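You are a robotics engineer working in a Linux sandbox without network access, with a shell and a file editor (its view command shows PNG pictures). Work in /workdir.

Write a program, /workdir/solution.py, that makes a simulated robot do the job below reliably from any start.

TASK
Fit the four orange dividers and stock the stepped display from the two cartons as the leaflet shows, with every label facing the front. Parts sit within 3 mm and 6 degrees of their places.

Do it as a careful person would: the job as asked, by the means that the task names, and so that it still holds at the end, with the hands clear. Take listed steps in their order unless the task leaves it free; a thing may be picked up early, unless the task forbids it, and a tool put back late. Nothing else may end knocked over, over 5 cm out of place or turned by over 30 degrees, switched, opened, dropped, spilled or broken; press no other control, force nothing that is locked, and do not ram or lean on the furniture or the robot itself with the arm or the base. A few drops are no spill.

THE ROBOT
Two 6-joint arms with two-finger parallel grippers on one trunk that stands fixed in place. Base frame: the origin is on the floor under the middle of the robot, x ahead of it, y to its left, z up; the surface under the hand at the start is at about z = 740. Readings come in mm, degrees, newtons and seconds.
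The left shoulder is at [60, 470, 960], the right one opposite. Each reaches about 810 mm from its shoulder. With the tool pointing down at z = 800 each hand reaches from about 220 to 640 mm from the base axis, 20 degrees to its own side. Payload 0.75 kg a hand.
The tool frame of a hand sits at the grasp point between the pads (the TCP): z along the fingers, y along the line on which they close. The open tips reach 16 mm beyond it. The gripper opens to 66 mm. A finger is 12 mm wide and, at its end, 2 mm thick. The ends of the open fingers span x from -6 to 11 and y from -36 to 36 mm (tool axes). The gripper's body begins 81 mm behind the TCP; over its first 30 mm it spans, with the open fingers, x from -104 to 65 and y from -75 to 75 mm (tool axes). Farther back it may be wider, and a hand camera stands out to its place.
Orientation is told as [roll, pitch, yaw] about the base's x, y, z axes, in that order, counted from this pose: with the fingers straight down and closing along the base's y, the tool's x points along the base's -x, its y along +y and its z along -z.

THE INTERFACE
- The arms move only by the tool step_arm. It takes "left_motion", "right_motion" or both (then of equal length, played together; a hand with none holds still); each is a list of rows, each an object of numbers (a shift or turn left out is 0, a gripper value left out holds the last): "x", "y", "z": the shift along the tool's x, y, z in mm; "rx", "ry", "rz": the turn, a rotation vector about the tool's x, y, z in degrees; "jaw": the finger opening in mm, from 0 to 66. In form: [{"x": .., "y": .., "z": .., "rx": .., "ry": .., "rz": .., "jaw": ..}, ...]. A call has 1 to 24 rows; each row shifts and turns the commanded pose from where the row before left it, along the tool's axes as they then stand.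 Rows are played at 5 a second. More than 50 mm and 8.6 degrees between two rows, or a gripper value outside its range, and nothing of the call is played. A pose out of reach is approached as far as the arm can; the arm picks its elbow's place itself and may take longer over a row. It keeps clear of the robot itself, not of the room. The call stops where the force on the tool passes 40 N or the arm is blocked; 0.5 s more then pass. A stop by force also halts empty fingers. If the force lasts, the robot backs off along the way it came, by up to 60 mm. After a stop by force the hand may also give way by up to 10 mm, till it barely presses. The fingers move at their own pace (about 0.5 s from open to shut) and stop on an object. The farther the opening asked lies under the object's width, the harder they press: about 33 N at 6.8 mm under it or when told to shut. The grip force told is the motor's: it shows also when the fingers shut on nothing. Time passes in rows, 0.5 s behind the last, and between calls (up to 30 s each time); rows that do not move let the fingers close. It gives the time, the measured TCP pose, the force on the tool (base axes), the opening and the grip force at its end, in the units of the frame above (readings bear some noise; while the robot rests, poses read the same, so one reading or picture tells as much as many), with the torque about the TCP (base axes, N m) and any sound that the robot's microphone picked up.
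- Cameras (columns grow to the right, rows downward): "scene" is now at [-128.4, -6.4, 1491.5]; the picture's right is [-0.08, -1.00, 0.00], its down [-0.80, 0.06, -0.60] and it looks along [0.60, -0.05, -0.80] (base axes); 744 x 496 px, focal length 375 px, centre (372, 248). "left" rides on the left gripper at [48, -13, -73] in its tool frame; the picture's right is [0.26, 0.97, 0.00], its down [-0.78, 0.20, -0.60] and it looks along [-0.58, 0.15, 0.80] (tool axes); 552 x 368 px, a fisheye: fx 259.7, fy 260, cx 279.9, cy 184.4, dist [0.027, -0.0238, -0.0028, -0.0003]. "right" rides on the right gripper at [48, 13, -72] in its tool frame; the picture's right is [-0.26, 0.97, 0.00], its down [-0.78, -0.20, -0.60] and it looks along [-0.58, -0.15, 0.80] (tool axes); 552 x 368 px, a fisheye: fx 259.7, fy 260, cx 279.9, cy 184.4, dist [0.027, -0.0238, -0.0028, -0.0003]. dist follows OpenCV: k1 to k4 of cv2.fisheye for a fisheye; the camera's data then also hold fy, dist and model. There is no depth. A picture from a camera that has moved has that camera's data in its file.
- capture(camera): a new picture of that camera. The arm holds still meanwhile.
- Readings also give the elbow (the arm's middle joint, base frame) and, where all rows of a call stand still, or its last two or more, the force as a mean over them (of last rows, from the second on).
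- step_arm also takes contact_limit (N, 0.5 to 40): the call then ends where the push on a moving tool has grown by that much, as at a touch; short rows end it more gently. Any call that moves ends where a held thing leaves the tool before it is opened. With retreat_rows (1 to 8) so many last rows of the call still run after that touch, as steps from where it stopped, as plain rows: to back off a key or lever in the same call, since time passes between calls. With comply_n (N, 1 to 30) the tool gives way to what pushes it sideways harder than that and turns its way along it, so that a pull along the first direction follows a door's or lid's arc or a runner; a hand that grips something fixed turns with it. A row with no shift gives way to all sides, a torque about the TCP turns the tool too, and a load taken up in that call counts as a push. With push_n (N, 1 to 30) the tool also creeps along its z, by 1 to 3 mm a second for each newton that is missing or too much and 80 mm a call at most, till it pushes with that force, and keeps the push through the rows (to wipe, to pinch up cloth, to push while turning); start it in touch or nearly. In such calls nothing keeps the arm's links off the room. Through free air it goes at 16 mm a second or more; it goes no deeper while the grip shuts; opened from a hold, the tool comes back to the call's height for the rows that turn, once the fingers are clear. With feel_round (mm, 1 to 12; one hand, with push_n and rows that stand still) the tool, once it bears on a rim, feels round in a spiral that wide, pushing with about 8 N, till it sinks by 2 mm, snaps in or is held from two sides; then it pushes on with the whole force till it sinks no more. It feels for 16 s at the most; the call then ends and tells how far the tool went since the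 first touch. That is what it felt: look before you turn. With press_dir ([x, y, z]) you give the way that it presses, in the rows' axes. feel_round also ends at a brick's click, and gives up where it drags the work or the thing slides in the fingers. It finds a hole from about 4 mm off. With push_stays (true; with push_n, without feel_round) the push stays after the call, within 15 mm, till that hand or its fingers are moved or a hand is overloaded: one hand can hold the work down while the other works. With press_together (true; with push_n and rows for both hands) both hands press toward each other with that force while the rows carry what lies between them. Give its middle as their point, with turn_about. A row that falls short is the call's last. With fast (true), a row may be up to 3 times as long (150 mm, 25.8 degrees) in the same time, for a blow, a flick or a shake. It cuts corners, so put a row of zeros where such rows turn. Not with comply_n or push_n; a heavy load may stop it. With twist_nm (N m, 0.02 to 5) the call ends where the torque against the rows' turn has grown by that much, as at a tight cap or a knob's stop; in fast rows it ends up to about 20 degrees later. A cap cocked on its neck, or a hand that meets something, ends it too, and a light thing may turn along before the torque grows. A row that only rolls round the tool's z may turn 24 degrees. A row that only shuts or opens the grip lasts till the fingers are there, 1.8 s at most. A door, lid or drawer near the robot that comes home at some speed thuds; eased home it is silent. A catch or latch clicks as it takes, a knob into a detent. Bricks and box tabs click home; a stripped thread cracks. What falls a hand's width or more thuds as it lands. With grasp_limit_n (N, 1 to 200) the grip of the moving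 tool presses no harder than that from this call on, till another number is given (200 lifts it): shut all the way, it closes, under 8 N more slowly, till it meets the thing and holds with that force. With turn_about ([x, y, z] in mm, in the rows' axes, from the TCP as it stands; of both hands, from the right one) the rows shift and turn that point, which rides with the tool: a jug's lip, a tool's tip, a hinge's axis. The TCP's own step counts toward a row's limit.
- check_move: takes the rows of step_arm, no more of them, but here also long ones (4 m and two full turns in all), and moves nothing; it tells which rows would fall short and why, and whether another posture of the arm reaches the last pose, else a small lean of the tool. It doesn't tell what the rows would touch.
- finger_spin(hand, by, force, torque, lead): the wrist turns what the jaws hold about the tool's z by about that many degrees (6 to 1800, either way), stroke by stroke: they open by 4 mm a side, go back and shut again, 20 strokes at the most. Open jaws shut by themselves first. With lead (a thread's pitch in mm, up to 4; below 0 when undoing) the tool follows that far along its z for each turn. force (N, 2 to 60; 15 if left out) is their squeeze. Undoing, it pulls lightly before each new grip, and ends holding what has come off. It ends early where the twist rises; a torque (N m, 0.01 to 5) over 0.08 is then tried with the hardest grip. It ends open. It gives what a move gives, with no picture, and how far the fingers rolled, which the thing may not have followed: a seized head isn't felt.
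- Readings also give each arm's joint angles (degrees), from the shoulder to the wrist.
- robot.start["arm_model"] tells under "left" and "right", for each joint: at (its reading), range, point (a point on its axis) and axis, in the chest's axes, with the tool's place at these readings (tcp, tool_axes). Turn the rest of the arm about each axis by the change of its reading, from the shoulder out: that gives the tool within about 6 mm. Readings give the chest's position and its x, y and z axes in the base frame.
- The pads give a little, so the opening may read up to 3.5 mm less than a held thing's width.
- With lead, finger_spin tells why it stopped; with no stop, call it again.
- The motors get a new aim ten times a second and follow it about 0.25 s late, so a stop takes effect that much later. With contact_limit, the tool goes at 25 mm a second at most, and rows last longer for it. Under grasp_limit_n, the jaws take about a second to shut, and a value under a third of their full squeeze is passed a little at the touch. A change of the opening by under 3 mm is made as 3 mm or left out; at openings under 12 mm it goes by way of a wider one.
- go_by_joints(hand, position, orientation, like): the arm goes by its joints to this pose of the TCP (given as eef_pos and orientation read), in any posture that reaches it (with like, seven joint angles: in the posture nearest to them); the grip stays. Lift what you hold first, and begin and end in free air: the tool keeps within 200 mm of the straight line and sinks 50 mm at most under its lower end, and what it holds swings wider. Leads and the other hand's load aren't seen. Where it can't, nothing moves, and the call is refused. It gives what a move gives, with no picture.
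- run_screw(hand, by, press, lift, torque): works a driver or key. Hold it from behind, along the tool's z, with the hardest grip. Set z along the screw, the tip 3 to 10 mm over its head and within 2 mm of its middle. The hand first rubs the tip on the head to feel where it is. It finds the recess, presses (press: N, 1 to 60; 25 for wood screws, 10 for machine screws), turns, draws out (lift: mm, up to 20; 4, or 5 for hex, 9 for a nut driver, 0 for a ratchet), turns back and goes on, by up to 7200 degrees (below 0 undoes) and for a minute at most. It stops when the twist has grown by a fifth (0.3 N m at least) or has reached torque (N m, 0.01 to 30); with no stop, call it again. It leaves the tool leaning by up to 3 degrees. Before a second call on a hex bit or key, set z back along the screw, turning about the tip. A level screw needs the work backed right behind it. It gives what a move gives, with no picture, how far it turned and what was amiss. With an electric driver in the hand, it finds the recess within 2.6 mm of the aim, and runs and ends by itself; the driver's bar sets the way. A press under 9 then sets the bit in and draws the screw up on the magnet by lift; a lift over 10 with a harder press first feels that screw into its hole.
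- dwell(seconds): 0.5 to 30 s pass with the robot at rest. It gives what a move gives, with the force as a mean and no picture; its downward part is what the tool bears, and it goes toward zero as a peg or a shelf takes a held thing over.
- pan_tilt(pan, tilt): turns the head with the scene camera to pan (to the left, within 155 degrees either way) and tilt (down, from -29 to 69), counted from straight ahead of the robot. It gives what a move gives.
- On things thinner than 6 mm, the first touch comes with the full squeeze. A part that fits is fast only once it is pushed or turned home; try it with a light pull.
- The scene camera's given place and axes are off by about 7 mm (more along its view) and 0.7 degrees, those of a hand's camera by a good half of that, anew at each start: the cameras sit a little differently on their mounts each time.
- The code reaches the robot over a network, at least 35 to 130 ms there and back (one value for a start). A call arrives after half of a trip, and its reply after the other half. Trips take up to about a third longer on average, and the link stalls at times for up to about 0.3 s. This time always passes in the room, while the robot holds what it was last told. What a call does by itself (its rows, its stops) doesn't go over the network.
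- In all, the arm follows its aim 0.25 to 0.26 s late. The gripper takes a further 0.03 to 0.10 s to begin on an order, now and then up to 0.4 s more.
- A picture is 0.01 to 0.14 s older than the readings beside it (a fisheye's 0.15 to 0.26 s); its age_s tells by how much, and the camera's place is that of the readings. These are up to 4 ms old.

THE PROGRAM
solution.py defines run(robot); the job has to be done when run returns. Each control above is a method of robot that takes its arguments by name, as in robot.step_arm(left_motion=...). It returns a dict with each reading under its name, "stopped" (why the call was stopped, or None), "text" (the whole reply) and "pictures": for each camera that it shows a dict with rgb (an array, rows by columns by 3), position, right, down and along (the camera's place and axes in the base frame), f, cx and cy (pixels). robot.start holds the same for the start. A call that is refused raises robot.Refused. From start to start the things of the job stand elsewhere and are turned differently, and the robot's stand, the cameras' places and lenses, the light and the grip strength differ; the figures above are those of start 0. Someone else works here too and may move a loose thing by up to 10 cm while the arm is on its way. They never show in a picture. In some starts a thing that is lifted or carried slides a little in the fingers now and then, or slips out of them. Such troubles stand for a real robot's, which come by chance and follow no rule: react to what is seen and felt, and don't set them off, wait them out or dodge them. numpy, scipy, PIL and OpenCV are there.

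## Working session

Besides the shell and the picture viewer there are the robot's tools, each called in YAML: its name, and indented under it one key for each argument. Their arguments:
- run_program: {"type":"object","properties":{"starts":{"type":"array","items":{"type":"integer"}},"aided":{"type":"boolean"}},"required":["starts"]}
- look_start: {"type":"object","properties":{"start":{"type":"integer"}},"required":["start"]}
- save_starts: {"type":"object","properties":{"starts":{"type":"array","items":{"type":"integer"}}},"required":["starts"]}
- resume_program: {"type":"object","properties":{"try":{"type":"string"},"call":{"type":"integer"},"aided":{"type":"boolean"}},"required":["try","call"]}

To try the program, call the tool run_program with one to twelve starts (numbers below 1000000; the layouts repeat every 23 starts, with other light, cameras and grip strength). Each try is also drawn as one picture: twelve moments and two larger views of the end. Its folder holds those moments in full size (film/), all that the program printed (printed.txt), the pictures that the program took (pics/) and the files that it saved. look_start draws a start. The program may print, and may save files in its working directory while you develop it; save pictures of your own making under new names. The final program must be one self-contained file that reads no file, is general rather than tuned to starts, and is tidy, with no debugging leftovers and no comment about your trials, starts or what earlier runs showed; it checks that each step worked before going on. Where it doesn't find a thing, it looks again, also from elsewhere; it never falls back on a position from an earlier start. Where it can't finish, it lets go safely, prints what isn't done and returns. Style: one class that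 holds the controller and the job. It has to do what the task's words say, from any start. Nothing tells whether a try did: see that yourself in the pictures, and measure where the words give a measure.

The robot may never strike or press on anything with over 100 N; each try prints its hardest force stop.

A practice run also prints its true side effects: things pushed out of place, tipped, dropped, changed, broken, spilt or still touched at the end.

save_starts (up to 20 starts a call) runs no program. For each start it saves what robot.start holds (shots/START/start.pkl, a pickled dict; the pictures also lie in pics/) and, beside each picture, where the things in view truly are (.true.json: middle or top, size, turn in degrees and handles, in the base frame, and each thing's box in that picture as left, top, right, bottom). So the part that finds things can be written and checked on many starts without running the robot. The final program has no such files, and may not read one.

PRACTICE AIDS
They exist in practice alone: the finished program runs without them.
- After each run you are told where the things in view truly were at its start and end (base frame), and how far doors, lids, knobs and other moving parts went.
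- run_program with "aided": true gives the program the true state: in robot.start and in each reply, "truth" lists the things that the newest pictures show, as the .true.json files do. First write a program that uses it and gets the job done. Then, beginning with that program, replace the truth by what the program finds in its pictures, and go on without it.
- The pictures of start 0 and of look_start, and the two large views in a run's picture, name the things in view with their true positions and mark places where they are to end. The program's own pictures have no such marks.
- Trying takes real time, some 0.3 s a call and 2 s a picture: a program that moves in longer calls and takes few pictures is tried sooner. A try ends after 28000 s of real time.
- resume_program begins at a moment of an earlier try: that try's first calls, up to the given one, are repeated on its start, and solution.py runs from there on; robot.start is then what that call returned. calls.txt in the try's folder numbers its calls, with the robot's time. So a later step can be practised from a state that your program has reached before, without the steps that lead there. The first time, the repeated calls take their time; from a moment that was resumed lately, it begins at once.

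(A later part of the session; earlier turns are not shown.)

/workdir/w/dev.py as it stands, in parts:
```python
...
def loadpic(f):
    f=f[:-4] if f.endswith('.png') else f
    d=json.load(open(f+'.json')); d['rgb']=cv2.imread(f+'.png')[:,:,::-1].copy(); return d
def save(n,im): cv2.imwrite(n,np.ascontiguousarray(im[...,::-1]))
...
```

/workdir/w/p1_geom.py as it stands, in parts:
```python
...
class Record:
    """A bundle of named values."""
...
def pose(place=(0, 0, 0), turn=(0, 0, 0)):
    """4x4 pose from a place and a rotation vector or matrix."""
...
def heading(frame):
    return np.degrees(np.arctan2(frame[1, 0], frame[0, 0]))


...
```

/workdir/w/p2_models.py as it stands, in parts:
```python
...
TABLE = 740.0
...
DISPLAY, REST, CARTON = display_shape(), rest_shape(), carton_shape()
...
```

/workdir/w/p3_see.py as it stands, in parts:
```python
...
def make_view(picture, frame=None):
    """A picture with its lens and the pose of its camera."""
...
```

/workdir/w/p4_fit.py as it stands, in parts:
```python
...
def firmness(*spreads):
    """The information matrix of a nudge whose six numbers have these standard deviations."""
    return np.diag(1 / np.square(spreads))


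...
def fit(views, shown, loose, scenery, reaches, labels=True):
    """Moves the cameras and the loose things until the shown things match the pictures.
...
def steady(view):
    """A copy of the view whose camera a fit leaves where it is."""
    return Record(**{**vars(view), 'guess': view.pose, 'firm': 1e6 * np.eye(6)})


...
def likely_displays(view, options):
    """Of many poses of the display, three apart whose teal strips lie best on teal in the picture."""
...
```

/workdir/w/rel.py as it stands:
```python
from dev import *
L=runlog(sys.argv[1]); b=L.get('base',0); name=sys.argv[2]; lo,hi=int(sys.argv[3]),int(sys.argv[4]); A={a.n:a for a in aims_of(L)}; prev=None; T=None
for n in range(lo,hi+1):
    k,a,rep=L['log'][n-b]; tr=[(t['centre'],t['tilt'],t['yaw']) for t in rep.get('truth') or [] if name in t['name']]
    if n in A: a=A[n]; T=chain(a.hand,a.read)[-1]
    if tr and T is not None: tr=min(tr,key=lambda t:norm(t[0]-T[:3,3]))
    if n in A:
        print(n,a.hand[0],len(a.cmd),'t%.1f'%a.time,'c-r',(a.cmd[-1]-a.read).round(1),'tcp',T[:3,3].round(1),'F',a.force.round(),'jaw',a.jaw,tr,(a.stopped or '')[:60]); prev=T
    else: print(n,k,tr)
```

run_program:
  starts: [30,23,28,34,35,37,41,44]
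  aided: true

```text
start 30: the program ran to its end; ended at 1543 s after 690 calls; force stops 0; side effects: none; picture: runs/022_start30/film.png
truly, at the start (base frame, mm): shelf divider middle [436.0, 34.0, 772.0], turned -88.0 degrees; shelf divider middle [438.0, -16.0, 772.0], turned -88.0 degrees; shelf divider middle [440.0, -66.0, 772.0], turned -88.0 degrees; shelf divider middle [441.0, -116.0, 772.0], turned -88.0 degrees; baby talc bottle middle [749.0, 438.0, 828.0], turned -48.0 degrees; baby talc bottle middle [762.0, 344.0, 828.0], turned -133.0 degrees; body spray can middle [634.0, -344.0, 808.0], turned -44.0 degrees; body spray can middle [613.0, -432.0, 808.0], turned -149.0 degrees; blue gel bottle middle [530.0, -411.0, 812.0], turned -34.0 degrees; mint toothpaste box middle [666.0, 382.0, 761.0], turned -79.0 degrees; mint toothpaste box middle [591.0, 372.0, 761.0], turned -88.0 degrees; cotton swab tub middle [552.0, -324.0, 787.0], turned -169.0 degrees; cotton swab tub middle [448.0, -391.0, 787.0], turned -64.0 degrees; school glue bottle middle [469.0, -304.0, 798.0], turned -159.0 degrees; divider rest middle [439.0, -41.0, 752.0], turned -88.0 degrees; shallow carton middle [541.0, -368.0, 757.0], turned -104.0 degrees
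truly, at the end (base frame, mm): shelf divider middle [561.0, 32.0, 776.0], turned -90.0 degrees; shelf divider middle [650.0, 31.0, 810.0], turned -90.0 degrees; shelf divider middle [649.0, -127.0, 810.0], turned -90.0 degrees; shelf divider middle [561.0, -127.0, 776.0], turned -90.0 degrees; baby talc bottle middle [649.0, 79.0, 870.0], turned -89.0 degrees; baby talc bottle middle [649.0, 167.0, 870.0], turned -90.0 degrees; body spray can middle [648.0, -85.0, 850.0], turned -89.0 degrees; body spray can middle [649.0, -11.0, 850.0], turned -88.0 degrees; blue gel bottle middle [649.0, -171.0, 854.0], turned -90.0 degrees; mint toothpaste box middle [560.0, 124.0, 769.0], turned -91.0 degrees; mint toothpaste box middle [561.0, 124.0, 802.0], turned -90.0 degrees; cotton swab tub middle [560.0, -8.0, 795.0], turned -90.0 degrees; cotton swab tub middle [560.0, -84.0, 795.0], turned -90.0 degrees; school glue bottle middle [561.0, -170.0, 806.0], turned -90.0 degrees; shallow carton middle [541.0, -367.0, 757.0], turned -104.0 degrees
calls 690 time 1368
 legs 23

start 23: the program ran to its end; ended at 17 s after 10 calls; force stops 0; side effects: none; picture: runs/022_start23/film.png
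truly, at the start (base frame, mm): shelf divider middle [398.0, 34.0, 772.0], turned -83.0 degrees; shelf divider middle [404.0, -16.0, 772.0], turned -83.0 degrees; shelf divider middle [410.0, -65.0, 772.0], turned -83.0 degrees; shelf divider middle [416.0, -115.0, 772.0], turned -83.0 degrees; baby talc bottle middle [623.0, 451.0, 828.0], turned -29.0 degrees; baby talc bottle middle [664.0, 366.0, 828.0], turned -114.0 degrees; body spray can middle [630.0, -338.0, 808.0], turned -21.0 degrees; body spray can middle [644.0, -427.0, 808.0], turned -126.0 degrees; blue gel bottle middle [560.0, -440.0, 812.0], turned -11.0 degrees; mint toothpaste box middle [561.0, 371.0, 761.0], turned -60.0 degrees; mint toothpaste box middle [494.0, 338.0, 761.0], turned -69.0 degrees; cotton swab tub middle [546.0, -351.0, 787.0], turned -146.0 degrees; cotton swab tub middle [476.0, -452.0, 787.0], turned -41.0 degrees; school glue bottle middle [462.0, -363.0, 798.0], turned -136.0 degrees; divider rest middle [407.0, -40.0, 752.0], turned -83.0 degrees; shallow carton middle [553.0, -395.0, 757.0], turned -81.0 degrees
truly, at the end (base frame, mm): shelf divider middle [398.0, 34.0, 772.0], turned -83.0 degrees; shelf divider middle [404.0, -16.0, 772.0], turned -83.0 degrees; shelf divider middle [410.0, -65.0, 772.0], turned -83.0 degrees; shelf divider middle [416.0, -115.0, 772.0], turned -83.0 degrees; baby talc bottle middle [623.0, 451.0, 828.0], turned -29.0 degrees; baby talc bottle middle [664.0, 366.0, 828.0], turned -114.0 degrees; body spray can middle [630.0, -338.0, 808.0], turned -21.0 degrees; body spray can middle [644.0, -427.0, 808.0], turned -126.0 degrees; blue gel bottle middle [560.0, -440.0, 812.0], turned -11.0 degrees; mint toothpaste box middle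 [561.0, 371.0, 761.0], turned -60.0 degrees; mint toothpaste box middle [494.0, 338.0, 761.0], turned -69.0 degrees; cotton swab tub middle [546.0, -351.0, 787.0], turned -146.0 degrees; cotton swab tub middle [476.0, -452.0, 787.0], turned -41.0 degrees; school glue bottle middle [462.0, -363.0, 798.0], turned -136.0 degrees; shallow carton middle [553.0, -395.0, 757.0], turned -81.0 degrees; shallow carton middle [570.0, 376.0, 757.0], turned -64.0 degrees
Traceback (most recent call last):
<run_path>.Trouble: the display is not in sight
calls 10 time 20
 legs 0

start 28: the program ran to its end; ended at 1640 s after 730 calls; force stops 1, the hardest at 40 N; side effects: none; picture: runs/022_start28/film.png
truly, at the start (base frame, mm): shelf divider middle [438.0, 14.0, 772.0], turned -110.0 degrees; shelf divider middle [421.0, -33.0, 772.0], turned -110.0 degrees; shelf divider middle [404.0, -80.0, 772.0], turned -110.0 degrees; shelf divider middle [387.0, -127.0, 772.0], turned -110.0 degrees; baby talc bottle middle [636.0, 440.0, 828.0], turned -34.0 degrees; baby talc bottle middle [669.0, 351.0, 828.0], turned -119.0 degrees; body spray can middle [704.0, -293.0, 808.0], turned -4.0 degrees; body spray can middle [743.0, -374.0, 808.0], turned -109.0 degrees; blue gel bottle middle [667.0, -412.0, 812.0], turned 6.0 degrees; mint toothpaste box middle [568.0, 366.0, 761.0], turned -65.0 degrees; mint toothpaste box middle [497.0, 340.0, 761.0], turned -74.0 degrees; cotton swab tub middle [627.0, -331.0, 787.0], turned -129.0 degrees; cotton swab tub middle [591.0, -449.0, 787.0], turned -24.0 degrees; school glue bottle middle [551.0, -368.0, 798.0], turned -119.0 degrees; divider rest middle [413.0, -56.0, 752.0], turned -110.0 degrees
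truly, at the end (base frame, mm): shelf divider middle [561.0, 31.0, 776.0], turned -90.0 degrees; shelf divider middle [649.0, -127.0, 810.0], turned -90.0 degrees; shelf divider middle [649.0, 32.0, 810.0], turned -90.0 degrees; shelf divider middle [560.0, -127.0, 776.0], turned -90.0 degrees; baby talc bottle middle [649.0, 78.0, 870.0], turned -90.0 degrees; baby talc bottle middle [649.0, 167.0, 870.0], turned -90.0 degrees; body spray can middle [648.0, -9.0, 850.0], turned -88.0 degrees; body spray can middle [650.0, -85.0, 850.0], turned -91.0 degrees; blue gel bottle middle [649.0, -171.0, 854.0], turned -91.0 degrees; mint toothpaste box middle [560.0, 124.0, 769.0], turned -90.0 degrees; mint toothpaste box middle [561.0, 124.0, 802.0], turned -90.0 degrees; cotton swab tub middle [562.0, -10.0, 795.0], turned -89.0 degrees; cotton swab tub middle [562.0, -85.0, 795.0], turned -90.0 degrees; school glue bottle middle [561.0, -172.0, 806.0], turned -90.0 degrees; shallow carton middle [577.0, 369.0, 757.0], turned -69.0 degrees
Looking again: the can is not where it was.
time: 1228.0
left_eef_pos: [321.1, 588.2, 1044.0]
left_orientation: [-0.8, -0.3, 2.4]
left_wrist_force: [0.0, 0.5, 0.1]
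left_wrist_torque: [0.01, 0.01, -0.03]
left_grip_width: 66.0
left_finger_force: 0.0
left_joint angles: [-24.9, -13.5, 0.0, 107.7, 0.8, 85.9, -22.6]
left_elbow: [49.1, 465.0, 1266.0]
right_eef_pos: [591.8, -450.7, 875.4]
right_orientation: [2.3, -25.5, 83.8]
right_wrist_force: [0.
Looking again: the right arm stopped: stopped in row 6 (right hand): the held thing left the tool; the commanded pose is now the measured one.
time: 1247.3
left_eef_pos: [321.1, 588.2, 1044.0]
left_orientation: [-0.8, -0.3, 2.4]
left_wrist_force: [0.9, 0.1, 0.0]
left_mean force: [-0.17, -0.21, 0.01]
left_wrist_torque: [0.01, -0.02, 0.02]
left_grip_width: 66.0
left_finger_force: 0.0
left_joint angles: [-24.9, -13.5, 0.0, 107.7, 0.8, 85.9, -22.6]
left_elbow: [49.1, 465.0, 1266.0]
right_eef_pos: [602.1, -448.9, 851.2]
right_orientation: [-0
time: 1418.4
left_eef_pos: [322.2, 590.2, 1047.8]
left_orientation: [0.4, -0.8, 2.5]
left_wrist_force: [-0.2, 0.2, -0.1]
left_wrist_torque: [-0.05, 0.01, -0.01]
left_grip_width: 66.0
left_finger_force: 0.1
left_joint angles: [-24.6, -13.8, 0.0, 107.3, -0.1, 85.7, -22.1]
left_elbow: [46.9, 463.9, 1265.9]
right_eef_pos: [552.5, -370.9, 880.6]
right_orientation: [0.0, -22.1, -53.3]
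right_wrist_force:
Looking again: the right arm stopped: stopped in row 6 (right hand): the held thing left the tool; the commanded pose is now the measured one.
calls 730 time 1508
 legs 23

start 34: the program ran to its end; ended at 1662 s after 767 calls; force stops 0; side effects: none; picture: runs/022_start34/film.png
truly, at the start (base frame, mm): shelf divider middle [429.0, -8.0, 772.0], turned -84.0 degrees; shelf divider middle [435.0, -58.0, 772.0], turned -84.0 degrees; shelf divider middle [440.0, -108.0, 772.0], turned -84.0 degrees; shelf divider middle [446.0, -157.0, 772.0], turned -84.0 degrees; baby talc bottle middle [609.0, 476.0, 828.0], turned -75.0 degrees; baby talc bottle middle [576.0, 386.0, 828.0], turned -160.0 degrees; body spray can middle [702.0, -295.0, 808.0], turned -23.0 degrees; body spray can middle [713.0, -385.0, 808.0], turned -128.0 degrees; blue gel bottle middle [629.0, -395.0, 812.0], turned -13.0 degrees; mint toothpaste box middle [509.0, 464.0, 761.0], turned -106.0 degrees; mint toothpaste box middle [438.0, 489.0, 761.0], turned -115.0 degrees; cotton swab tub middle [618.0, -306.0, 787.0], turned -148.0 degrees; cotton swab tub middle [545.0, -405.0, 787.0], turned -43.0 degrees; school glue bottle middle [534.0, -316.0, 798.0], turned -138.0 degrees; divider rest middle [437.0, -83.0, 752.0], turned -84.0 degrees
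truly, at the end (base frame, mm): shelf divider middle [561.0, 82.0, 776.0], turned -90.0 degrees; shelf divider middle [649.0, 82.0, 810.0], turned -90.0 degrees; shelf divider middle [649.0, -77.0, 810.0], turned -90.0 degrees; shelf divider middle [561.0, -77.0, 776.0], turned -90.0 degrees; baby talc bottle middle [649.0, 218.0, 870.0], turned -90.0 degrees; baby talc bottle middle [650.0, 129.0, 870.0], turned -90.0 degrees; body spray can middle [649.0, 39.0, 850.0], turned -91.0 degrees; body spray can middle [650.0, -34.0, 850.0], turned -89.0 degrees; blue gel bottle middle [649.0, -121.0, 854.0], turned -90.0 degrees; mint toothpaste box middle [561.0, 174.0, 769.0], turned -90.0 degrees; mint toothpaste box middle [560.0, 175.0, 802.0], turned -91.0 degrees; cotton swab tub middle [560.0, -34.0, 795.0], turned -89.0 degrees; cotton swab tub middle [561.0, 41.0, 795.0], turned -89.0 degrees; school glue bottle middle [562.0, -122.0, 806.0], turned -90.0 degrees; shallow carton middle [518.0, 460.0, 757.0], turned -110.0 degrees
calls 767 time 1488
 legs 26

start 35: the program ran to its end; ended at 1525 s after 703 calls; force stops 0; side effects: none; picture: runs/022_start35/film.png
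truly, at the start (base frame, mm): shelf divider middle [425.0, -33.0, 772.0], turned -111.0 degrees; shelf divider middle [407.0, -80.0, 772.0], turned -111.0 degrees; shelf divider middle [389.0, -127.0, 772.0], turned -111.0 degrees; shelf divider middle [372.0, -173.0, 772.0], turned -111.0 degrees; baby talc bottle middle [682.0, 372.0, 828.0], turned -46.0 degrees; baby talc bottle middle [697.0, 278.0, 828.0], turned -131.0 degrees; body spray can middle [611.0, -382.0, 808.0], turned -40.0 degrees; body spray can middle [596.0, -471.0, 808.0], turned -145.0 degrees; blue gel bottle middle [512.0, -456.0, 812.0], turned -30.0 degrees; mint toothpaste box middle [600.0, 313.0, 761.0], turned -77.0 degrees; mint toothpaste box middle [526.0, 300.0, 761.0], turned -86.0 degrees; cotton swab tub middle [527.0, -368.0, 787.0], turned -165.0 degrees; cotton swab tub middle [428.0, -442.0, 787.0], turned -60.0 degrees; school glue bottle middle [443.0, -353.0, 798.0], turned -155.0 degrees; shallow carton middle [519.0, -412.0, 757.0], turned -100.0 degrees; divider rest middle [398.0, -103.0, 752.0], turned -111.0 degrees
truly, at the end (base frame, mm): shelf divider middle [561.0, -18.0, 776.0], turned -90.0 degrees; shelf divider middle [649.0, -18.0, 810.0], turned -90.0 degrees; shelf divider middle [649.0, -178.0, 810.0], turned -90.0 degrees; shelf divider middle [561.0, -177.0, 776.0], turned -90.0 degrees; baby talc bottle middle [650.0, 30.0, 870.0], turned -89.0 degrees; baby talc bottle middle [649.0, 118.0, 870.0], turned -90.0 degrees; body spray can middle [648.0, -135.0, 850.0], turned -90.0 degrees; body spray can middle [648.0, -59.0, 850.0], turned -89.0 degrees; blue gel bottle middle [650.0, -222.0, 854.0], turned -91.0 degrees; mint toothpaste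 box middle [561.0, 75.0, 802.0], turned -90.0 degrees; mint toothpaste box middle [561.0, 73.0, 769.0], turned -90.0 degrees; cotton swab tub middle [561.0, -61.0, 795.0], turned -90.0 degrees; cotton swab tub middle [561.0, -136.0, 795.0], turned -91.0 degrees; school glue bottle middle [561.0, -220.0, 806.0], turned -89.0 degrees; shallow carton middle [519.0, -412.0, 757.0], turned -100.0 degrees
calls 703 time 1401
 legs 23

start 37: the program ran to its end; ended at 1840 s after 820 calls; force stops 0; side effects: none; picture: runs/022_start37/film.png
truly, at the start (base frame, mm): shelf divider middle [427.0, 140.0, 772.0], turned -108.0 degrees; shelf divider middle [412.0, 93.0, 772.0], turned -108.0 degrees; shelf divider middle [397.0, 45.0, 772.0], turned -108.0 degrees; shelf divider middle [381.0, -3.0, 772.0], turned -108.0 degrees; baby talc bottle middle [743.0, 373.0, 828.0], turned -72.0 degrees; baby talc bottle middle [716.0, 282.0, 828.0], turned -157.0 degrees; body spray can middle [727.0, -384.0, 808.0], turned -39.0 degrees; body spray can middle [714.0, -473.0, 808.0], turned -144.0 degrees; blue gel bottle middle [630.0, -460.0, 812.0], turned -29.0 degrees; mint toothpaste box middle [644.0, 355.0, 761.0], turned -103.0 degrees; mint toothpaste box middle [572.0, 377.0, 761.0], turned -112.0 degrees; cotton swab tub middle [643.0, -371.0, 787.0], turned -164.0 degrees; cotton swab tub middle [546.0, -448.0, 787.0], turned -59.0 degrees; school glue bottle middle [559.0, -359.0, 798.0], turned -154.0 degrees; divider rest middle [404.0, 69.0, 752.0], turned -108.0 degrees
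truly, at the end (base frame, mm): shelf divider middle [561.0, 33.0, 776.0], turned -90.0 degrees; shelf divider middle [649.0, 32.0, 810.0], turned -90.0 degrees; shelf divider middle [561.0, -127.0, 776.0], turned -90.0 degrees; shelf divider middle [649.0, -127.0, 810.0], turned -90.0 degrees; baby talc bottle middle [648.0, 79.0, 870.0], turned -91.0 degrees; baby talc bottle middle [650.0, 168.0, 870.0], turned -89.0 degrees; body spray can middle [649.0, -85.0, 850.0], turned -89.0 degrees; body spray can middle [649.0, -9.0, 850.0], turned -88.0 degrees; blue gel bottle middle [650.0, -171.0, 854.0], turned -92.0 degrees; mint toothpaste box middle [560.0, 123.0, 769.0], turned -90.0 degrees; mint toothpaste box middle [561.0, 124.0, 802.0], turned -91.0 degrees; cotton swab tub middle [560.0, -10.0, 795.0], turned -90.0 degrees; cotton swab tub middle [561.0, -86.0, 795.0], turned -90.0 degrees; school glue bottle middle [561.0, -170.0, 806.0], turned -90.0 degrees
time: 510.0
left_eef_pos: [305.2, 593.3, 1040.0]
left_orientation: [-0.5, 2.9, -1.0]
left_wrist_force: [0.4, -0.2, -0.3]
left_wrist_torque: [-0.01, 0.0, -0.01]
left_grip_width: 65.7
left_finger_force: 0.1
left_joint angles: [-26.0, -14.0, 0.0, 109.0, -0.9, 87.8, -27.0]
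left_elbow: [47.0, 464.0, 1266.0]
right_eef_pos: [716.4, -471.2, 915.2]
right_orientation: [-1.9, -26.3, 9.6]
right_wrist_force: [
Looking again: the right arm stopped: stopped in row 6 (right hand): the held thing left the tool; the commanded pose is now the measured one.
time: 1063.4
left_eef_pos: [305.1, 591.7, 1041.8]
left_orientation: [-0.7, 2.9, -0.8]
left_wrist_force: [-0.9, -0.2, 0.0]
left_wrist_torque: [0.0, -0.01, -0.01]
left_grip_width: 66.0
left_finger_force: 0.1
left_joint angles: [-25.9, -14.1, 0.0, 108.7, -0.7, 88.3, -26.7]
left_elbow: [45.9, 463.2, 1264.9]
right_eef_pos: [650.6, -167.3, 970.6]
right_orientation: [-4.8, -36.4, 64.3]
right_wrist_force:
Looking again: the right arm stopped: stopped in row 5 (right hand): the held thing left the tool; the commanded pose is now the measured one.
calls 820 time 1653
 legs 28

start 41: the program ran to its end; ended at 1501 s after 670 calls; force stops 0; side effects: none; picture: runs/022_start41/film.png
truly, at the start (base frame, mm): shelf divider middle [430.0, 124.0, 772.0], turned -111.0 degrees; shelf divider middle [412.0, 78.0, 772.0], turned -111.0 degrees; shelf divider middle [394.0, 31.0, 772.0], turned -111.0 degrees; shelf divider middle [376.0, -15.0, 772.0], turned -111.0 degrees; baby talc bottle middle [613.0, 539.0, 828.0], turned -28.0 degrees; baby talc bottle middle [656.0, 454.0, 828.0], turned -113.0 degrees; body spray can middle [643.0, -304.0, 808.0], turned -31.0 degrees; body spray can middle [641.0, -394.0, 808.0], turned -136.0 degrees; blue gel bottle middle [556.0, -392.0, 812.0], turned -21.0 degrees; mint toothpaste box middle [553.0, 458.0, 761.0], turned -59.0 degrees; mint toothpaste box middle [486.0, 424.0, 761.0], turned -68.0 degrees; cotton swab tub middle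 [558.0, -302.0, 787.0], turned -156.0 degrees; cotton swab tub middle [471.0, -390.0, 787.0], turned -51.0 degrees; school glue bottle middle [473.0, -300.0, 798.0], turned -146.0 degrees; divider rest middle [403.0, 54.0, 752.0], turned -111.0 degrees; shallow carton middle [557.0, -347.0, 757.0], turned -91.0 degrees
truly, at the end (base frame, mm): shelf divider middle [561.0, 82.0, 776.0], turned -90.0 degrees; shelf divider middle [649.0, 82.0, 810.0], turned -90.0 degrees; shelf divider middle [561.0, -77.0, 776.0], turned -90.0 degrees; shelf divider middle [649.0, -77.0, 810.0], turned -90.0 degrees; baby talc bottle middle [649.0, 218.0, 870.0], turned -89.0 degrees; baby talc bottle middle [648.0, 129.0, 870.0], turned -90.0 degrees; body spray can middle [649.0, 39.0, 850.0], turned -90.0 degrees; body spray can middle [648.0, -34.0, 850.0], turned -90.0 degrees; blue gel bottle middle [649.0, -122.0, 854.0], turned -91.0 degrees; mint toothpaste box middle [562.0, 175.0, 802.0], turned -90.0 degrees; mint toothpaste box middle [562.0, 175.0, 769.0], turned -90.0 degrees; cotton swab tub middle [560.0, -36.0, 795.0], turned -90.0 degrees; cotton swab tub middle [561.0, 40.0, 795.0], turned -90.0 degrees; school glue bottle middle [561.0, -121.0, 806.0], turned -90.0 degrees; shallow carton middle [562.0, 463.0, 757.0], turned -63.0 degrees
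Looking again: the divider cannot be brought to its place.
calls 670 time 1321
 legs 21

start 44: the program ran to its end; ended at 1475 s after 679 calls; force stops 0; side effects: none; picture: runs/022_start44/film.png
truly, at the start (base frame, mm): shelf divider middle [450.0, 27.0, 772.0], turned -89.0 degrees; shelf divider middle [451.0, -23.0, 772.0], turned -89.0 degrees; shelf divider middle [452.0, -73.0, 772.0], turned -89.0 degrees; shelf divider middle [453.0, -123.0, 772.0], turned -89.0 degrees; baby talc bottle middle [765.0, 460.0, 828.0], turned -69.0 degrees; baby talc bottle middle [741.0, 368.0, 828.0], turned -154.0 degrees; body spray can middle [681.0, -361.0, 808.0], turned -57.0 degrees; body spray can middle [640.0, -442.0, 808.0], turned -162.0 degrees; blue gel bottle middle [564.0, -403.0, 812.0], turned -47.0 degrees; mint toothpaste box middle [666.0, 439.0, 761.0], turned -100.0 degrees; mint toothpaste box middle [594.0, 458.0, 761.0], turned -109.0 degrees; cotton swab tub middle [605.0, -323.0, 787.0], turned 178.0 degrees; cotton swab tub middle [489.0, -365.0, 787.0], turned -77.0 degrees; school glue bottle middle [529.0, -285.0, 798.0], turned -172.0 degrees; divider rest middle [452.0, -48.0, 752.0], turned -89.0 degrees
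truly, at the end (base frame, mm): shelf divider middle [561.0, 82.0, 776.0], turned -90.0 degrees; shelf divider middle [650.0, 82.0, 810.0], turned -90.0 degrees; shelf divider middle [649.0, -77.0, 810.0], turned -90.0 degrees; shelf divider middle [561.0, -77.0, 776.0], turned -90.0 degrees; baby talc bottle middle [650.0, 130.0, 870.0], turned -89.0 degrees; baby talc bottle middle [650.0, 218.0, 870.0], turned -89.0 degrees; body spray can middle [649.0, 39.0, 850.0], turned -90.0 degrees; body spray can middle [650.0, -35.0, 850.0], turned -90.0 degrees; blue gel bottle middle [650.0, -120.0, 854.0], turned -90.0 degrees; mint toothpaste box middle [562.0, 175.0, 802.0], turned -90.0 degrees; mint toothpaste box middle [561.0, 174.0, 769.0], turned -90.0 degrees; cotton swab tub middle [561.0, 41.0, 795.0], turned -88.0 degrees; cotton swab tub middle [561.0, -36.0, 795.0], turned -90.0 degrees; school glue bottle middle [560.0, -121.0, 806.0], turned -90.0 degrees
calls 679 time 1317
 legs 24
```

```bash
cd /workdir/w; export OMP_NUM_THREADS=1 OPENBLAS_NUM_THREADS=1; python3 fin.py 022 | awk '{print $1,$2,$3,$4,$(NF-1),$NF}'; python3 fin.py 022 | grep -o '!![a-z]* [^ ]*'; ls ../runs/022_start23/pics; grep -v "^ *hop\|reach\|^left_\|^right_" ../runs/022_start28/trace.txt | grep -B7 -A9 "^time" | cut -c1-170; grep -n "force\|stop" ../runs/022_start28/calls.txt | head
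```

```text
23 [520. 0.] !!div worst 341.3
28 [517. 4.9] div worst 1.5
30 [512.3 1.7] div worst 2.2
34 [508. 51.7] div worst 1.7
35 [523. -46.6] div worst 1.4
37 [516.1 -7. ] worst 1.4
41 [515.1 51.1] div worst 1.7
44 [518.5 53.7] div worst 1.7
!!div -245,-48/7
!!div -233,12/7
!!div -163,2/7
!!div -145,12/7
!!tal 15,198/-24
!!tal 15,286/-24
!!can -19,-328/69
!!can -19,-253/69
!!gel -89,-269/79
!!too -67,214/21
!!too -67,214/21
!!tub -15,-341/-56
!!tub -15,-266/-56
!!glu -99,-192/-46
000_left.json
000_left.png
000_right.json
000_right.png
000_scene.json
000_scene.png
005_scene.json
005_scene.png
007_scene.json
007_scene.png
009_scene.json
009_scene.png
011_scene.json
011_scene.png
   #541 held jaw 53.9 m 0.69 l 0.78 moved [ 0.  -0.2 -0.1  0.1 -0.1 -0. ] lean 0.3 true-est [-3.9 -5.1  2.5] yaw -0.7 tilt 1 z0 754
   #547 held jaw 53.6 m 0.69 l 0.78 moved [ 0.2  0.3  0.1 -0.   0.1 -0. ] lean 0.2 true-est [-4.3 -4.8  2. ] yaw -0.8 tilt 1 z0 752
   #552 look tub True m 0.67 l 0.83 true-est [-4.2 -5.   1.9] yaw -0.1 tilt 0 z0 752 OFF [ 0.6 -0.4 -0.2  0.4]
   #555 look tub True m 0.65 l 0.82 true-est [-9.6 -4.4  2.4] yaw -0.5 tilt 0 z0 744 
#555 leg tub right pitch 24 az 21 [-2.68 -0.97 85.39] to [566. -80. 751.] True 0.2 t 1136
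   #558 look tub True m 0.72 l 0.76 true-est [-8.5 -4.9  2.8] yaw -0.9 tilt 0 z0 744 
   #562 held jaw 53.9 first moved [-0.  -0.  -0.  -0.2  0.   0.1] lean 0.2 true-est [-8.6 -4.9  2.8] yaw -0.9 tilt 0 z0 744
time: 1228.0
Looking again: the right arm stopped: stopped in row 6 (right hand): the held thing left the tool; the commanded pose is now the measured one.
   #566 held jaw 0.0 m 0.14 l 0.00 moved [-0.1 -0.1 -0.3  0.4 -0.  -0.1] lean 1.9 true-est [ -4.4  -2.4 -50.6] yaw -3.5 tilt 0 z0 744
   #573 held jaw 0.0 m 0.15 l 0.02 moved [ 0.  -0.1  0.  -0.2  0.2  0. ] lean 2.5 true-est [ -3.1  -5.9 -19.3] yaw -3.6 tilt 0 z0 743
time: 1247.3
#577 survey box 739 box 6 tub 12 glue 11 box [422. -52. 740.]
   #593 look tub True m 0.64 l 0.68 true-est [-10.8  -3.9   2.3] yaw -1.1 tilt 0 z0 744 
#593 leg tub right pitch 24 az 21 [-2.68 -0.97 85.39] to [566. -80. 751.] True 0.1 t 1213
   #596 look tub True m 0.72 l 0.66 true-est [-9.8 -4.7  3. ] yaw -1.2 tilt 0 z0 744 
   #600 held jaw 53.9 first moved [-0.  -0.  -0.  -0.1  0.   0. ] lean 0.1 true-est [-8.8 -4.7  2.9] yaw -1.2 tilt 0 z0 744
   #605 held jaw 53.6 m 0.70 l 0.58 moved [-0.5  0.4  1.4  0.1 -1.  -0.1] lean 1.6 true-est [-5.5 -5.   2.4] yaw -5.3 tilt 2 z0 793
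   #612 held jaw 53.6 m 0.63 l 0.57 moved [-0.1 -0.1 -0.3 -0.1 -0.1 -0. ] lean 0.1 true-est [-5.8 -6.   2.4] yaw -5.7 tilt 0 z0 754
   #617 held jaw 53.6 m 0.63 l 0.56 moved [ 0.2 -0.1  0.  -0.1 -0.1 -0.1] lean 0.0 true-est [-6.5 -5.1  2.3] yaw -5.0 tilt 0 z0 753
   #621 look tub True m 0.60 l 0.79 true-est [-4.9 -5.4  2. ] yaw -1.0 tilt 0 z0 752 OFF [-1.6 -1.  -0.3 -4.6]
--
   #627 held jaw 53.6 first moved [-0.1  0.3 -0.  -0.2 -0.   0.1] lean 0.2 true-est [-5.  -5.1  2.2] yaw 0.2 tilt 0 z0 752
   #633 held jaw 53.6 m 0.72 l 0.88 moved [ 0.  -0.  -0.1 -0.  -0.1 -0. ] lean 0.1 true-est [-4.9 -4.8  1.9] yaw -0.4 tilt 0 z0 753
   #637 look tub True m 0.63 l 0.79 true-est [-5.8 -5.5  2. ] yaw -0.7 tilt 0 z0 752 OFF [ 1.3  0.2 -0.3  0. ]
   #640 look glue True m 0.53 l 0.89 true-est [-9.4 -4.   1.1] yaw -0.9 tilt 0 z0 744 
#640 leg glue right pitch 24 az -19 [-4.2   1.53 96.05] to [ 567. -166.  751.] True 0.1 t 1306
   #642 look glue True m 0.55 l 0.88 true-est [-9.2 -3.   1.9] yaw -0.2 tilt 0 z0 744 
   #647 held jaw 16.7 first moved [-0.1  0.1  0.   0.5 -0.  -0.2] lean 0.5 true-est [-9.  -3.5  2.8] yaw -0.2 tilt 1 z0 744
time: 1418.4
Looking again: the right arm stopped: stopped in row 6 (right hand): the held thing left the tool; the commanded pose is now the measured one.
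#651 survey box 743 box 2 glue 11 box [422. -53. 740.]
   #667 look glue True m 0.49 l 0.85 true-est [-9.5 -4.5  1.5] yaw -0.7 tilt 0 z0 744 
#667 leg glue right pitch 24 az -19 [-4.2   1.53 96.05] to [ 567. -166.  751.] True 0.1 t 1367
   #670 look glue True m 0.56 l 0.89 true-est [-9.6 -3.3  1.8] yaw 0.0 tilt 0 z0 744 
   #674 held jaw 16.7 first moved [-0.  -0.1  0.   0.5 -0.  -0.2] lean 0.5 true-est [-8.5 -4.2  2.7] yaw 0.0 tilt 1 z0 744
   #678 held jaw 16.7 m 0.56 l 0.89 moved [ 0.3  1.1 -0.4 -0.2  0.2 -0.1] lean 0.9 true-est [-5.7 -5.4  2.2] yaw -0.0 tilt 1 z0 793
   #682 held jaw 16.7 m 0.66 l 0.88 moved [-0.2 -0.3  0.6 -0.1  0.2  0.1] lean 0.1 true-est [-6.6 -5.5  2.8] yaw -0.5 tilt 0 z0 754
   #686 look glue True m 0.55 l 0.89 true-est [-6.3 -5.4  0.8] yaw -0.5 tilt 0 z0 752 OFF [-0.1 -0.9  0.1 -0.1]
```

```bash
cd /workdir/w; export OMP_NUM_THREADS=1 OPENBLAS_NUM_THREADS=1; python3 rel.py 022_start28 tub 561 565 | cut -c1-220; python3 rel.py 022_start28 glue 646 649| cut -c1-220;  grep -v "^ *hop\|reach\|^left_\|^right_" ../runs/022_start37/trace.txt | grep -B3 -A5 "^time" | cut -c1-170; echo; grep -v "^ *hop\|reach" ../runs/022_start28/trace.txt | grep -B5 -A4 "not where" | cut -c1-170; echo; grep -v "^ *hop\|reach" ../runs/022_start41/trace.txt | grep -B3 -A4 "cannot" | cut -c1-170
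```

```text
561 r 7 t1225.4 c-r [ 0.2 -0.6  0.5 -0.7 -0.3  0.2] tcp [ 592.4 -449.8  829.8] F [ 1. -1.  4.] jaw 53.9 ([590.0, -449.0, 787.0], 0, -24.0) 
562 capture ([590.0, -449.0, 787.0], 0, -24.0)
563 r 6 t1228.0 c-r [ 0.  -1.8 -0.4 -0.7 -0.   0.3] tcp [ 591.8 -450.7  875.4] F [ 0.  0. -2.] jaw 49.6 ([597.0, -450.0, 787.0], 0, -27.0) stopped in row 6 (right hand): the held thing left the tool;
564 r 5 t1229.6 c-r [ 0.2 -2.8 -0.7 -0.7  0.   0.3] tcp [ 591.8 -454.4  910.4] F [ 4.  0. -3.] jaw 17.7 ([597.0, -450.0, 787.0], 0, -27.0) 
565 r 7 t1231.6 c-r [-0.  -1.2  0.3 -0.2 -0.4 -0.3] tcp [ 593.5 -452.4  882.6] F [0. 1. 2.] jaw 0.0 ([597.0, -450.0, 787.0], 0, -27.0) 
646 r 7 t1415.3 c-r [-0.4  3.3  2.3 -1.1 -0.8 -0.1] tcp [ 552.5 -372.6  837.3] F [ 0. -0.  2.] jaw 16.7 ([554.0, -368.0, 799.0], 1, -119.0) 
647 capture ([554.0, -368.0, 799.0], 1, -119.0)
648 r 6 t1418.4 c-r [-0.3  1.8  2.  -1.2 -0.7  0.1] tcp [ 552.5 -370.9  880.6] F [-3. -1. -1.] jaw 0.0 ([555.0, -368.0, 799.0], 1, -113.0) stopped in row 6 (right hand): the held thing left the tool;
649 r 3 t1419.8 c-r [-0.3  1.8  2.  -1.  -0.7  0. ] tcp [ 552.8 -371.7  881.2] F [1. 0. 1.] jaw 30.1 ([554.0, -368.0, 798.0], 0, -113.0) 
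#202 leg can right pitch 24 az 20 [  0.   0. 116.] to [280.  75. 741.] False 3.1 t 504
   #205 look can True m 0.81 l 0.68 true-est [ 4.  11.8 -0.4] yaw 1.2 tilt 0 z0 744 
   #209 held jaw 47.9 first moved [-0.  -0.1 -0.  -0.2  0.   0.1] lean 0.5 true-est [ 4.  12.  -0.5] yaw 1.2 tilt 0 z0 744
time: 510.0
Looking again: the right arm stopped: stopped in row 6 (right hand): the held thing left the tool; the commanded pose is now the measured one.
#213 survey box [ 633. -422.  741.] box [658. 341. 741.] talc 13 talc 13 gel 10 can 11 can 11 toot 11 toot 12 tub 10 tub 7 glue 8 box [409.  59. 741.]
   #229 look can True m 0.75 l 0.49 true-est [ 5.1 11.2 -0.2] yaw 3.8 tilt 0 z0 744 
   #232 look can True m 0.74 l 0.13 true-est [ 4.6 10.8 -0.8] yaw 3.1 tilt 0 z0 744 
   #235 look can True m 0.76 l 0.75 true-est [ 2.   8.1 -0.4] yaw -177.2 tilt 0 z0 744 
--
#459 leg gel right pitch 35 az 49 [ -2.21  -2.64 132.91] to [ 650. -181.  786.] True 0.6 t 975
   #462 look gel True m 0.60 l 0.41 true-est [-0.5  8.7 -0.3] yaw -9.3 tilt 0 z0 786 OFF [ 0.8  2.   0.2 10.2]
   #466 held jaw 28.4 first moved [-0.   0.2  0.   0.  -0.  -0. ] lean 0.1 true-est [-0.2 10.1  0.7] yaw -9.3 tilt 0 z0 786
time: 1063.4
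Looking again: the right arm stopped: stopped in row 5 (right hand): the held thing left the tool; the commanded pose is now the measured one.
#470 survey box [ 630. -428.  741.] box [658. 342. 741.] gel 9 toot 12 toot 11 tub 11 tub 8 glue 8 box [409.  58. 741.]
   #486 look gel True m 0.60 l 0.86 true-est [-0.6  9.2 -0.1] yaw -0.0 tilt 0 z0 786 OFF [ 0.8  0.5 -0.  -1.2]
   #489 look toothpaste True m 0.78 l 0.95 true-est [-8.4  8.  -1. ] yaw 0.2 tilt 0 z0 744 
#489 leg toothpaste left pitch 14 az 89 [-4.4  0.  36. ] to [566. 116. 752.] True 2.1 t 1052

   #195 held jaw 47.7 first moved [-0.   0.  -0.   0.1  0.  -0. ] lean 0.1 true-est [-7.7 -5.6  1.9] yaw -3.1 tilt 0 z0 744
   #199 held jaw 47.7 m 0.74 l 0.01 moved [ 0.3 -0.  -0.   0.1  0.6 -0.1] lean 1.1 true-est [-3.1 -2.4  2.5] yaw -3.2 tilt 1 z0 785
   #203 held jaw 47.7 m 0.71 l 0.04 moved [ 0.1  0.   0.  -0.  -0.  -0. ] lean 0.6 true-est [-3.  -2.1  3. ] yaw -3.1 tilt 0 z0 741
#205 leg can right pitch 60 az 51 [  0.   0. 116.] to [653.  -4. 785.] True 1.7 t 499
   #210 look can False m 0.36 l 0.61 true-est [-3.  -2.2  1.6] yaw -3.0 tilt 0 z0 740 
Looking again: the can is not where it was.
#213 survey box 737 box 5 talc 6 talc 7 gel 12 can 5 can 11 toot 6 toot 6 tub 12 tub 11 glue 12 box [422. -52. 740.]
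   #230 look can True m 0.73 l 0.47 true-est [-3.7 -3.3  2.4] yaw 147.6 tilt 0 z0 740 
   #234 look can True m 0.60 l 0.89 true-est [-2.8 -4.   2. ] yaw -0.3 tilt 0 z0 740 
#234 leg can right pitch 60 az 51 [  0.   0. 116.] to [653.  -4. 785.] True 1.7 t 593

   #133 look divider True m 0.42 l 0.00 true-est [-1.5 -4.  -7.5] yaw -0.3 tilt 0 z0 786 OFF [ 0.2 -0.  -0.2 -0.5]
   #136 look divider True m 0.75 l 0.00 true-est [-2.9 -2.2  2.7] yaw 0.2 tilt 0 z0 748 
   #139 look divider True m 0.78 l 0.00 true-est [-2.2 -2.5  3. ] yaw -0.1 tilt 0 z0 748 
Looking again: the divider cannot be brought to its place.
#142 survey box 7 box 3 talc 3 talc 1 gel 4 can 3 can 3 toot 3 toot 5 tub 3 tub 4 glue 3 box [408.  56. 740.] divi 2 divi 2
   #158 look divider True m 0.63 l 0.00 true-est [-2.6 -3.1  2.2] yaw -0.7 tilt 0 z0 748 
#158 leg divider right pitch 24 az 0 [-5.69  0.   44.79] to [564. -76. 751.] True 1.6 t 439
   #161 look divider True m 0.70 l 0.00 true-est [-2.6 -1.   1.7] yaw -0.2 tilt 0 z0 748 
```

```bash
cd /workdir/w; export OMP_NUM_THREADS=1 OPENBLAS_NUM_THREADS=1; cat > t.py <<'E'
from dev import *
options = np.array([pose((x, y, TABLE), Z * turn) for x in range(420, 660, 3) for y in range(-200, 201, 6) for turn in (-6, -3, 0, 3, 6)])
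ims=[]
for n in (5,7,9,11):
    view=make_view(loadpic('../runs/022_start23/pics/%03d_scene'%n))
    for option in likely_displays(view, options):
        display = Record(shape=DISPLAY, pose=option, guess=option, firm=firmness(30, 30, 0.01, 0.01, 0.01, 4))
        fit([steady(view)], [display], [display], [display], (5, 5, 3, 3, 2, 2)); print(n,option[:2,3],heading(option),display.pose[:2,3],round(heading(display.pose),1),round(display.match,2))
    if n==5: ims=[view.image.astype(np.uint8)]
save('a.png',ims[0])
E
python3 t.py
```

```text
5 [513.  -8.] 0.0 [514.31  -6.31] 0.6 0.34
5 [513.  16.] 0.0 [513.98  15.71] 0.6 0.29
5 [513.  46.] 0.0 [513.36  45.76] 0.7 0.3
7 [507.  10.] 0.0 [508.18   5.44] 0.4 0.27
7 [507. -14.] 0.0 [508.32 -10.63] 0.1 0.25
7 [507.  46.] 0.0 [507.4   46.02] 0.7 0.24
9 [516.  10.] 0.0 [516.02   6.65] 0.6 0.33
9 [516. -14.] 0.0 [516.26 -15.01] 0.6 0.29
9 [513.  34.] 0.0 [514.95  35.23] 0.5 0.3
11 [510.   4.] 0.0 [511.25  -1.04] 0.6 0.32
11 [510. -20.] 0.0 [511.49 -19.39] 0.7 0.25
11 [510.  28.] 0.0 [510.76  27.18] 0.6 0.28
```

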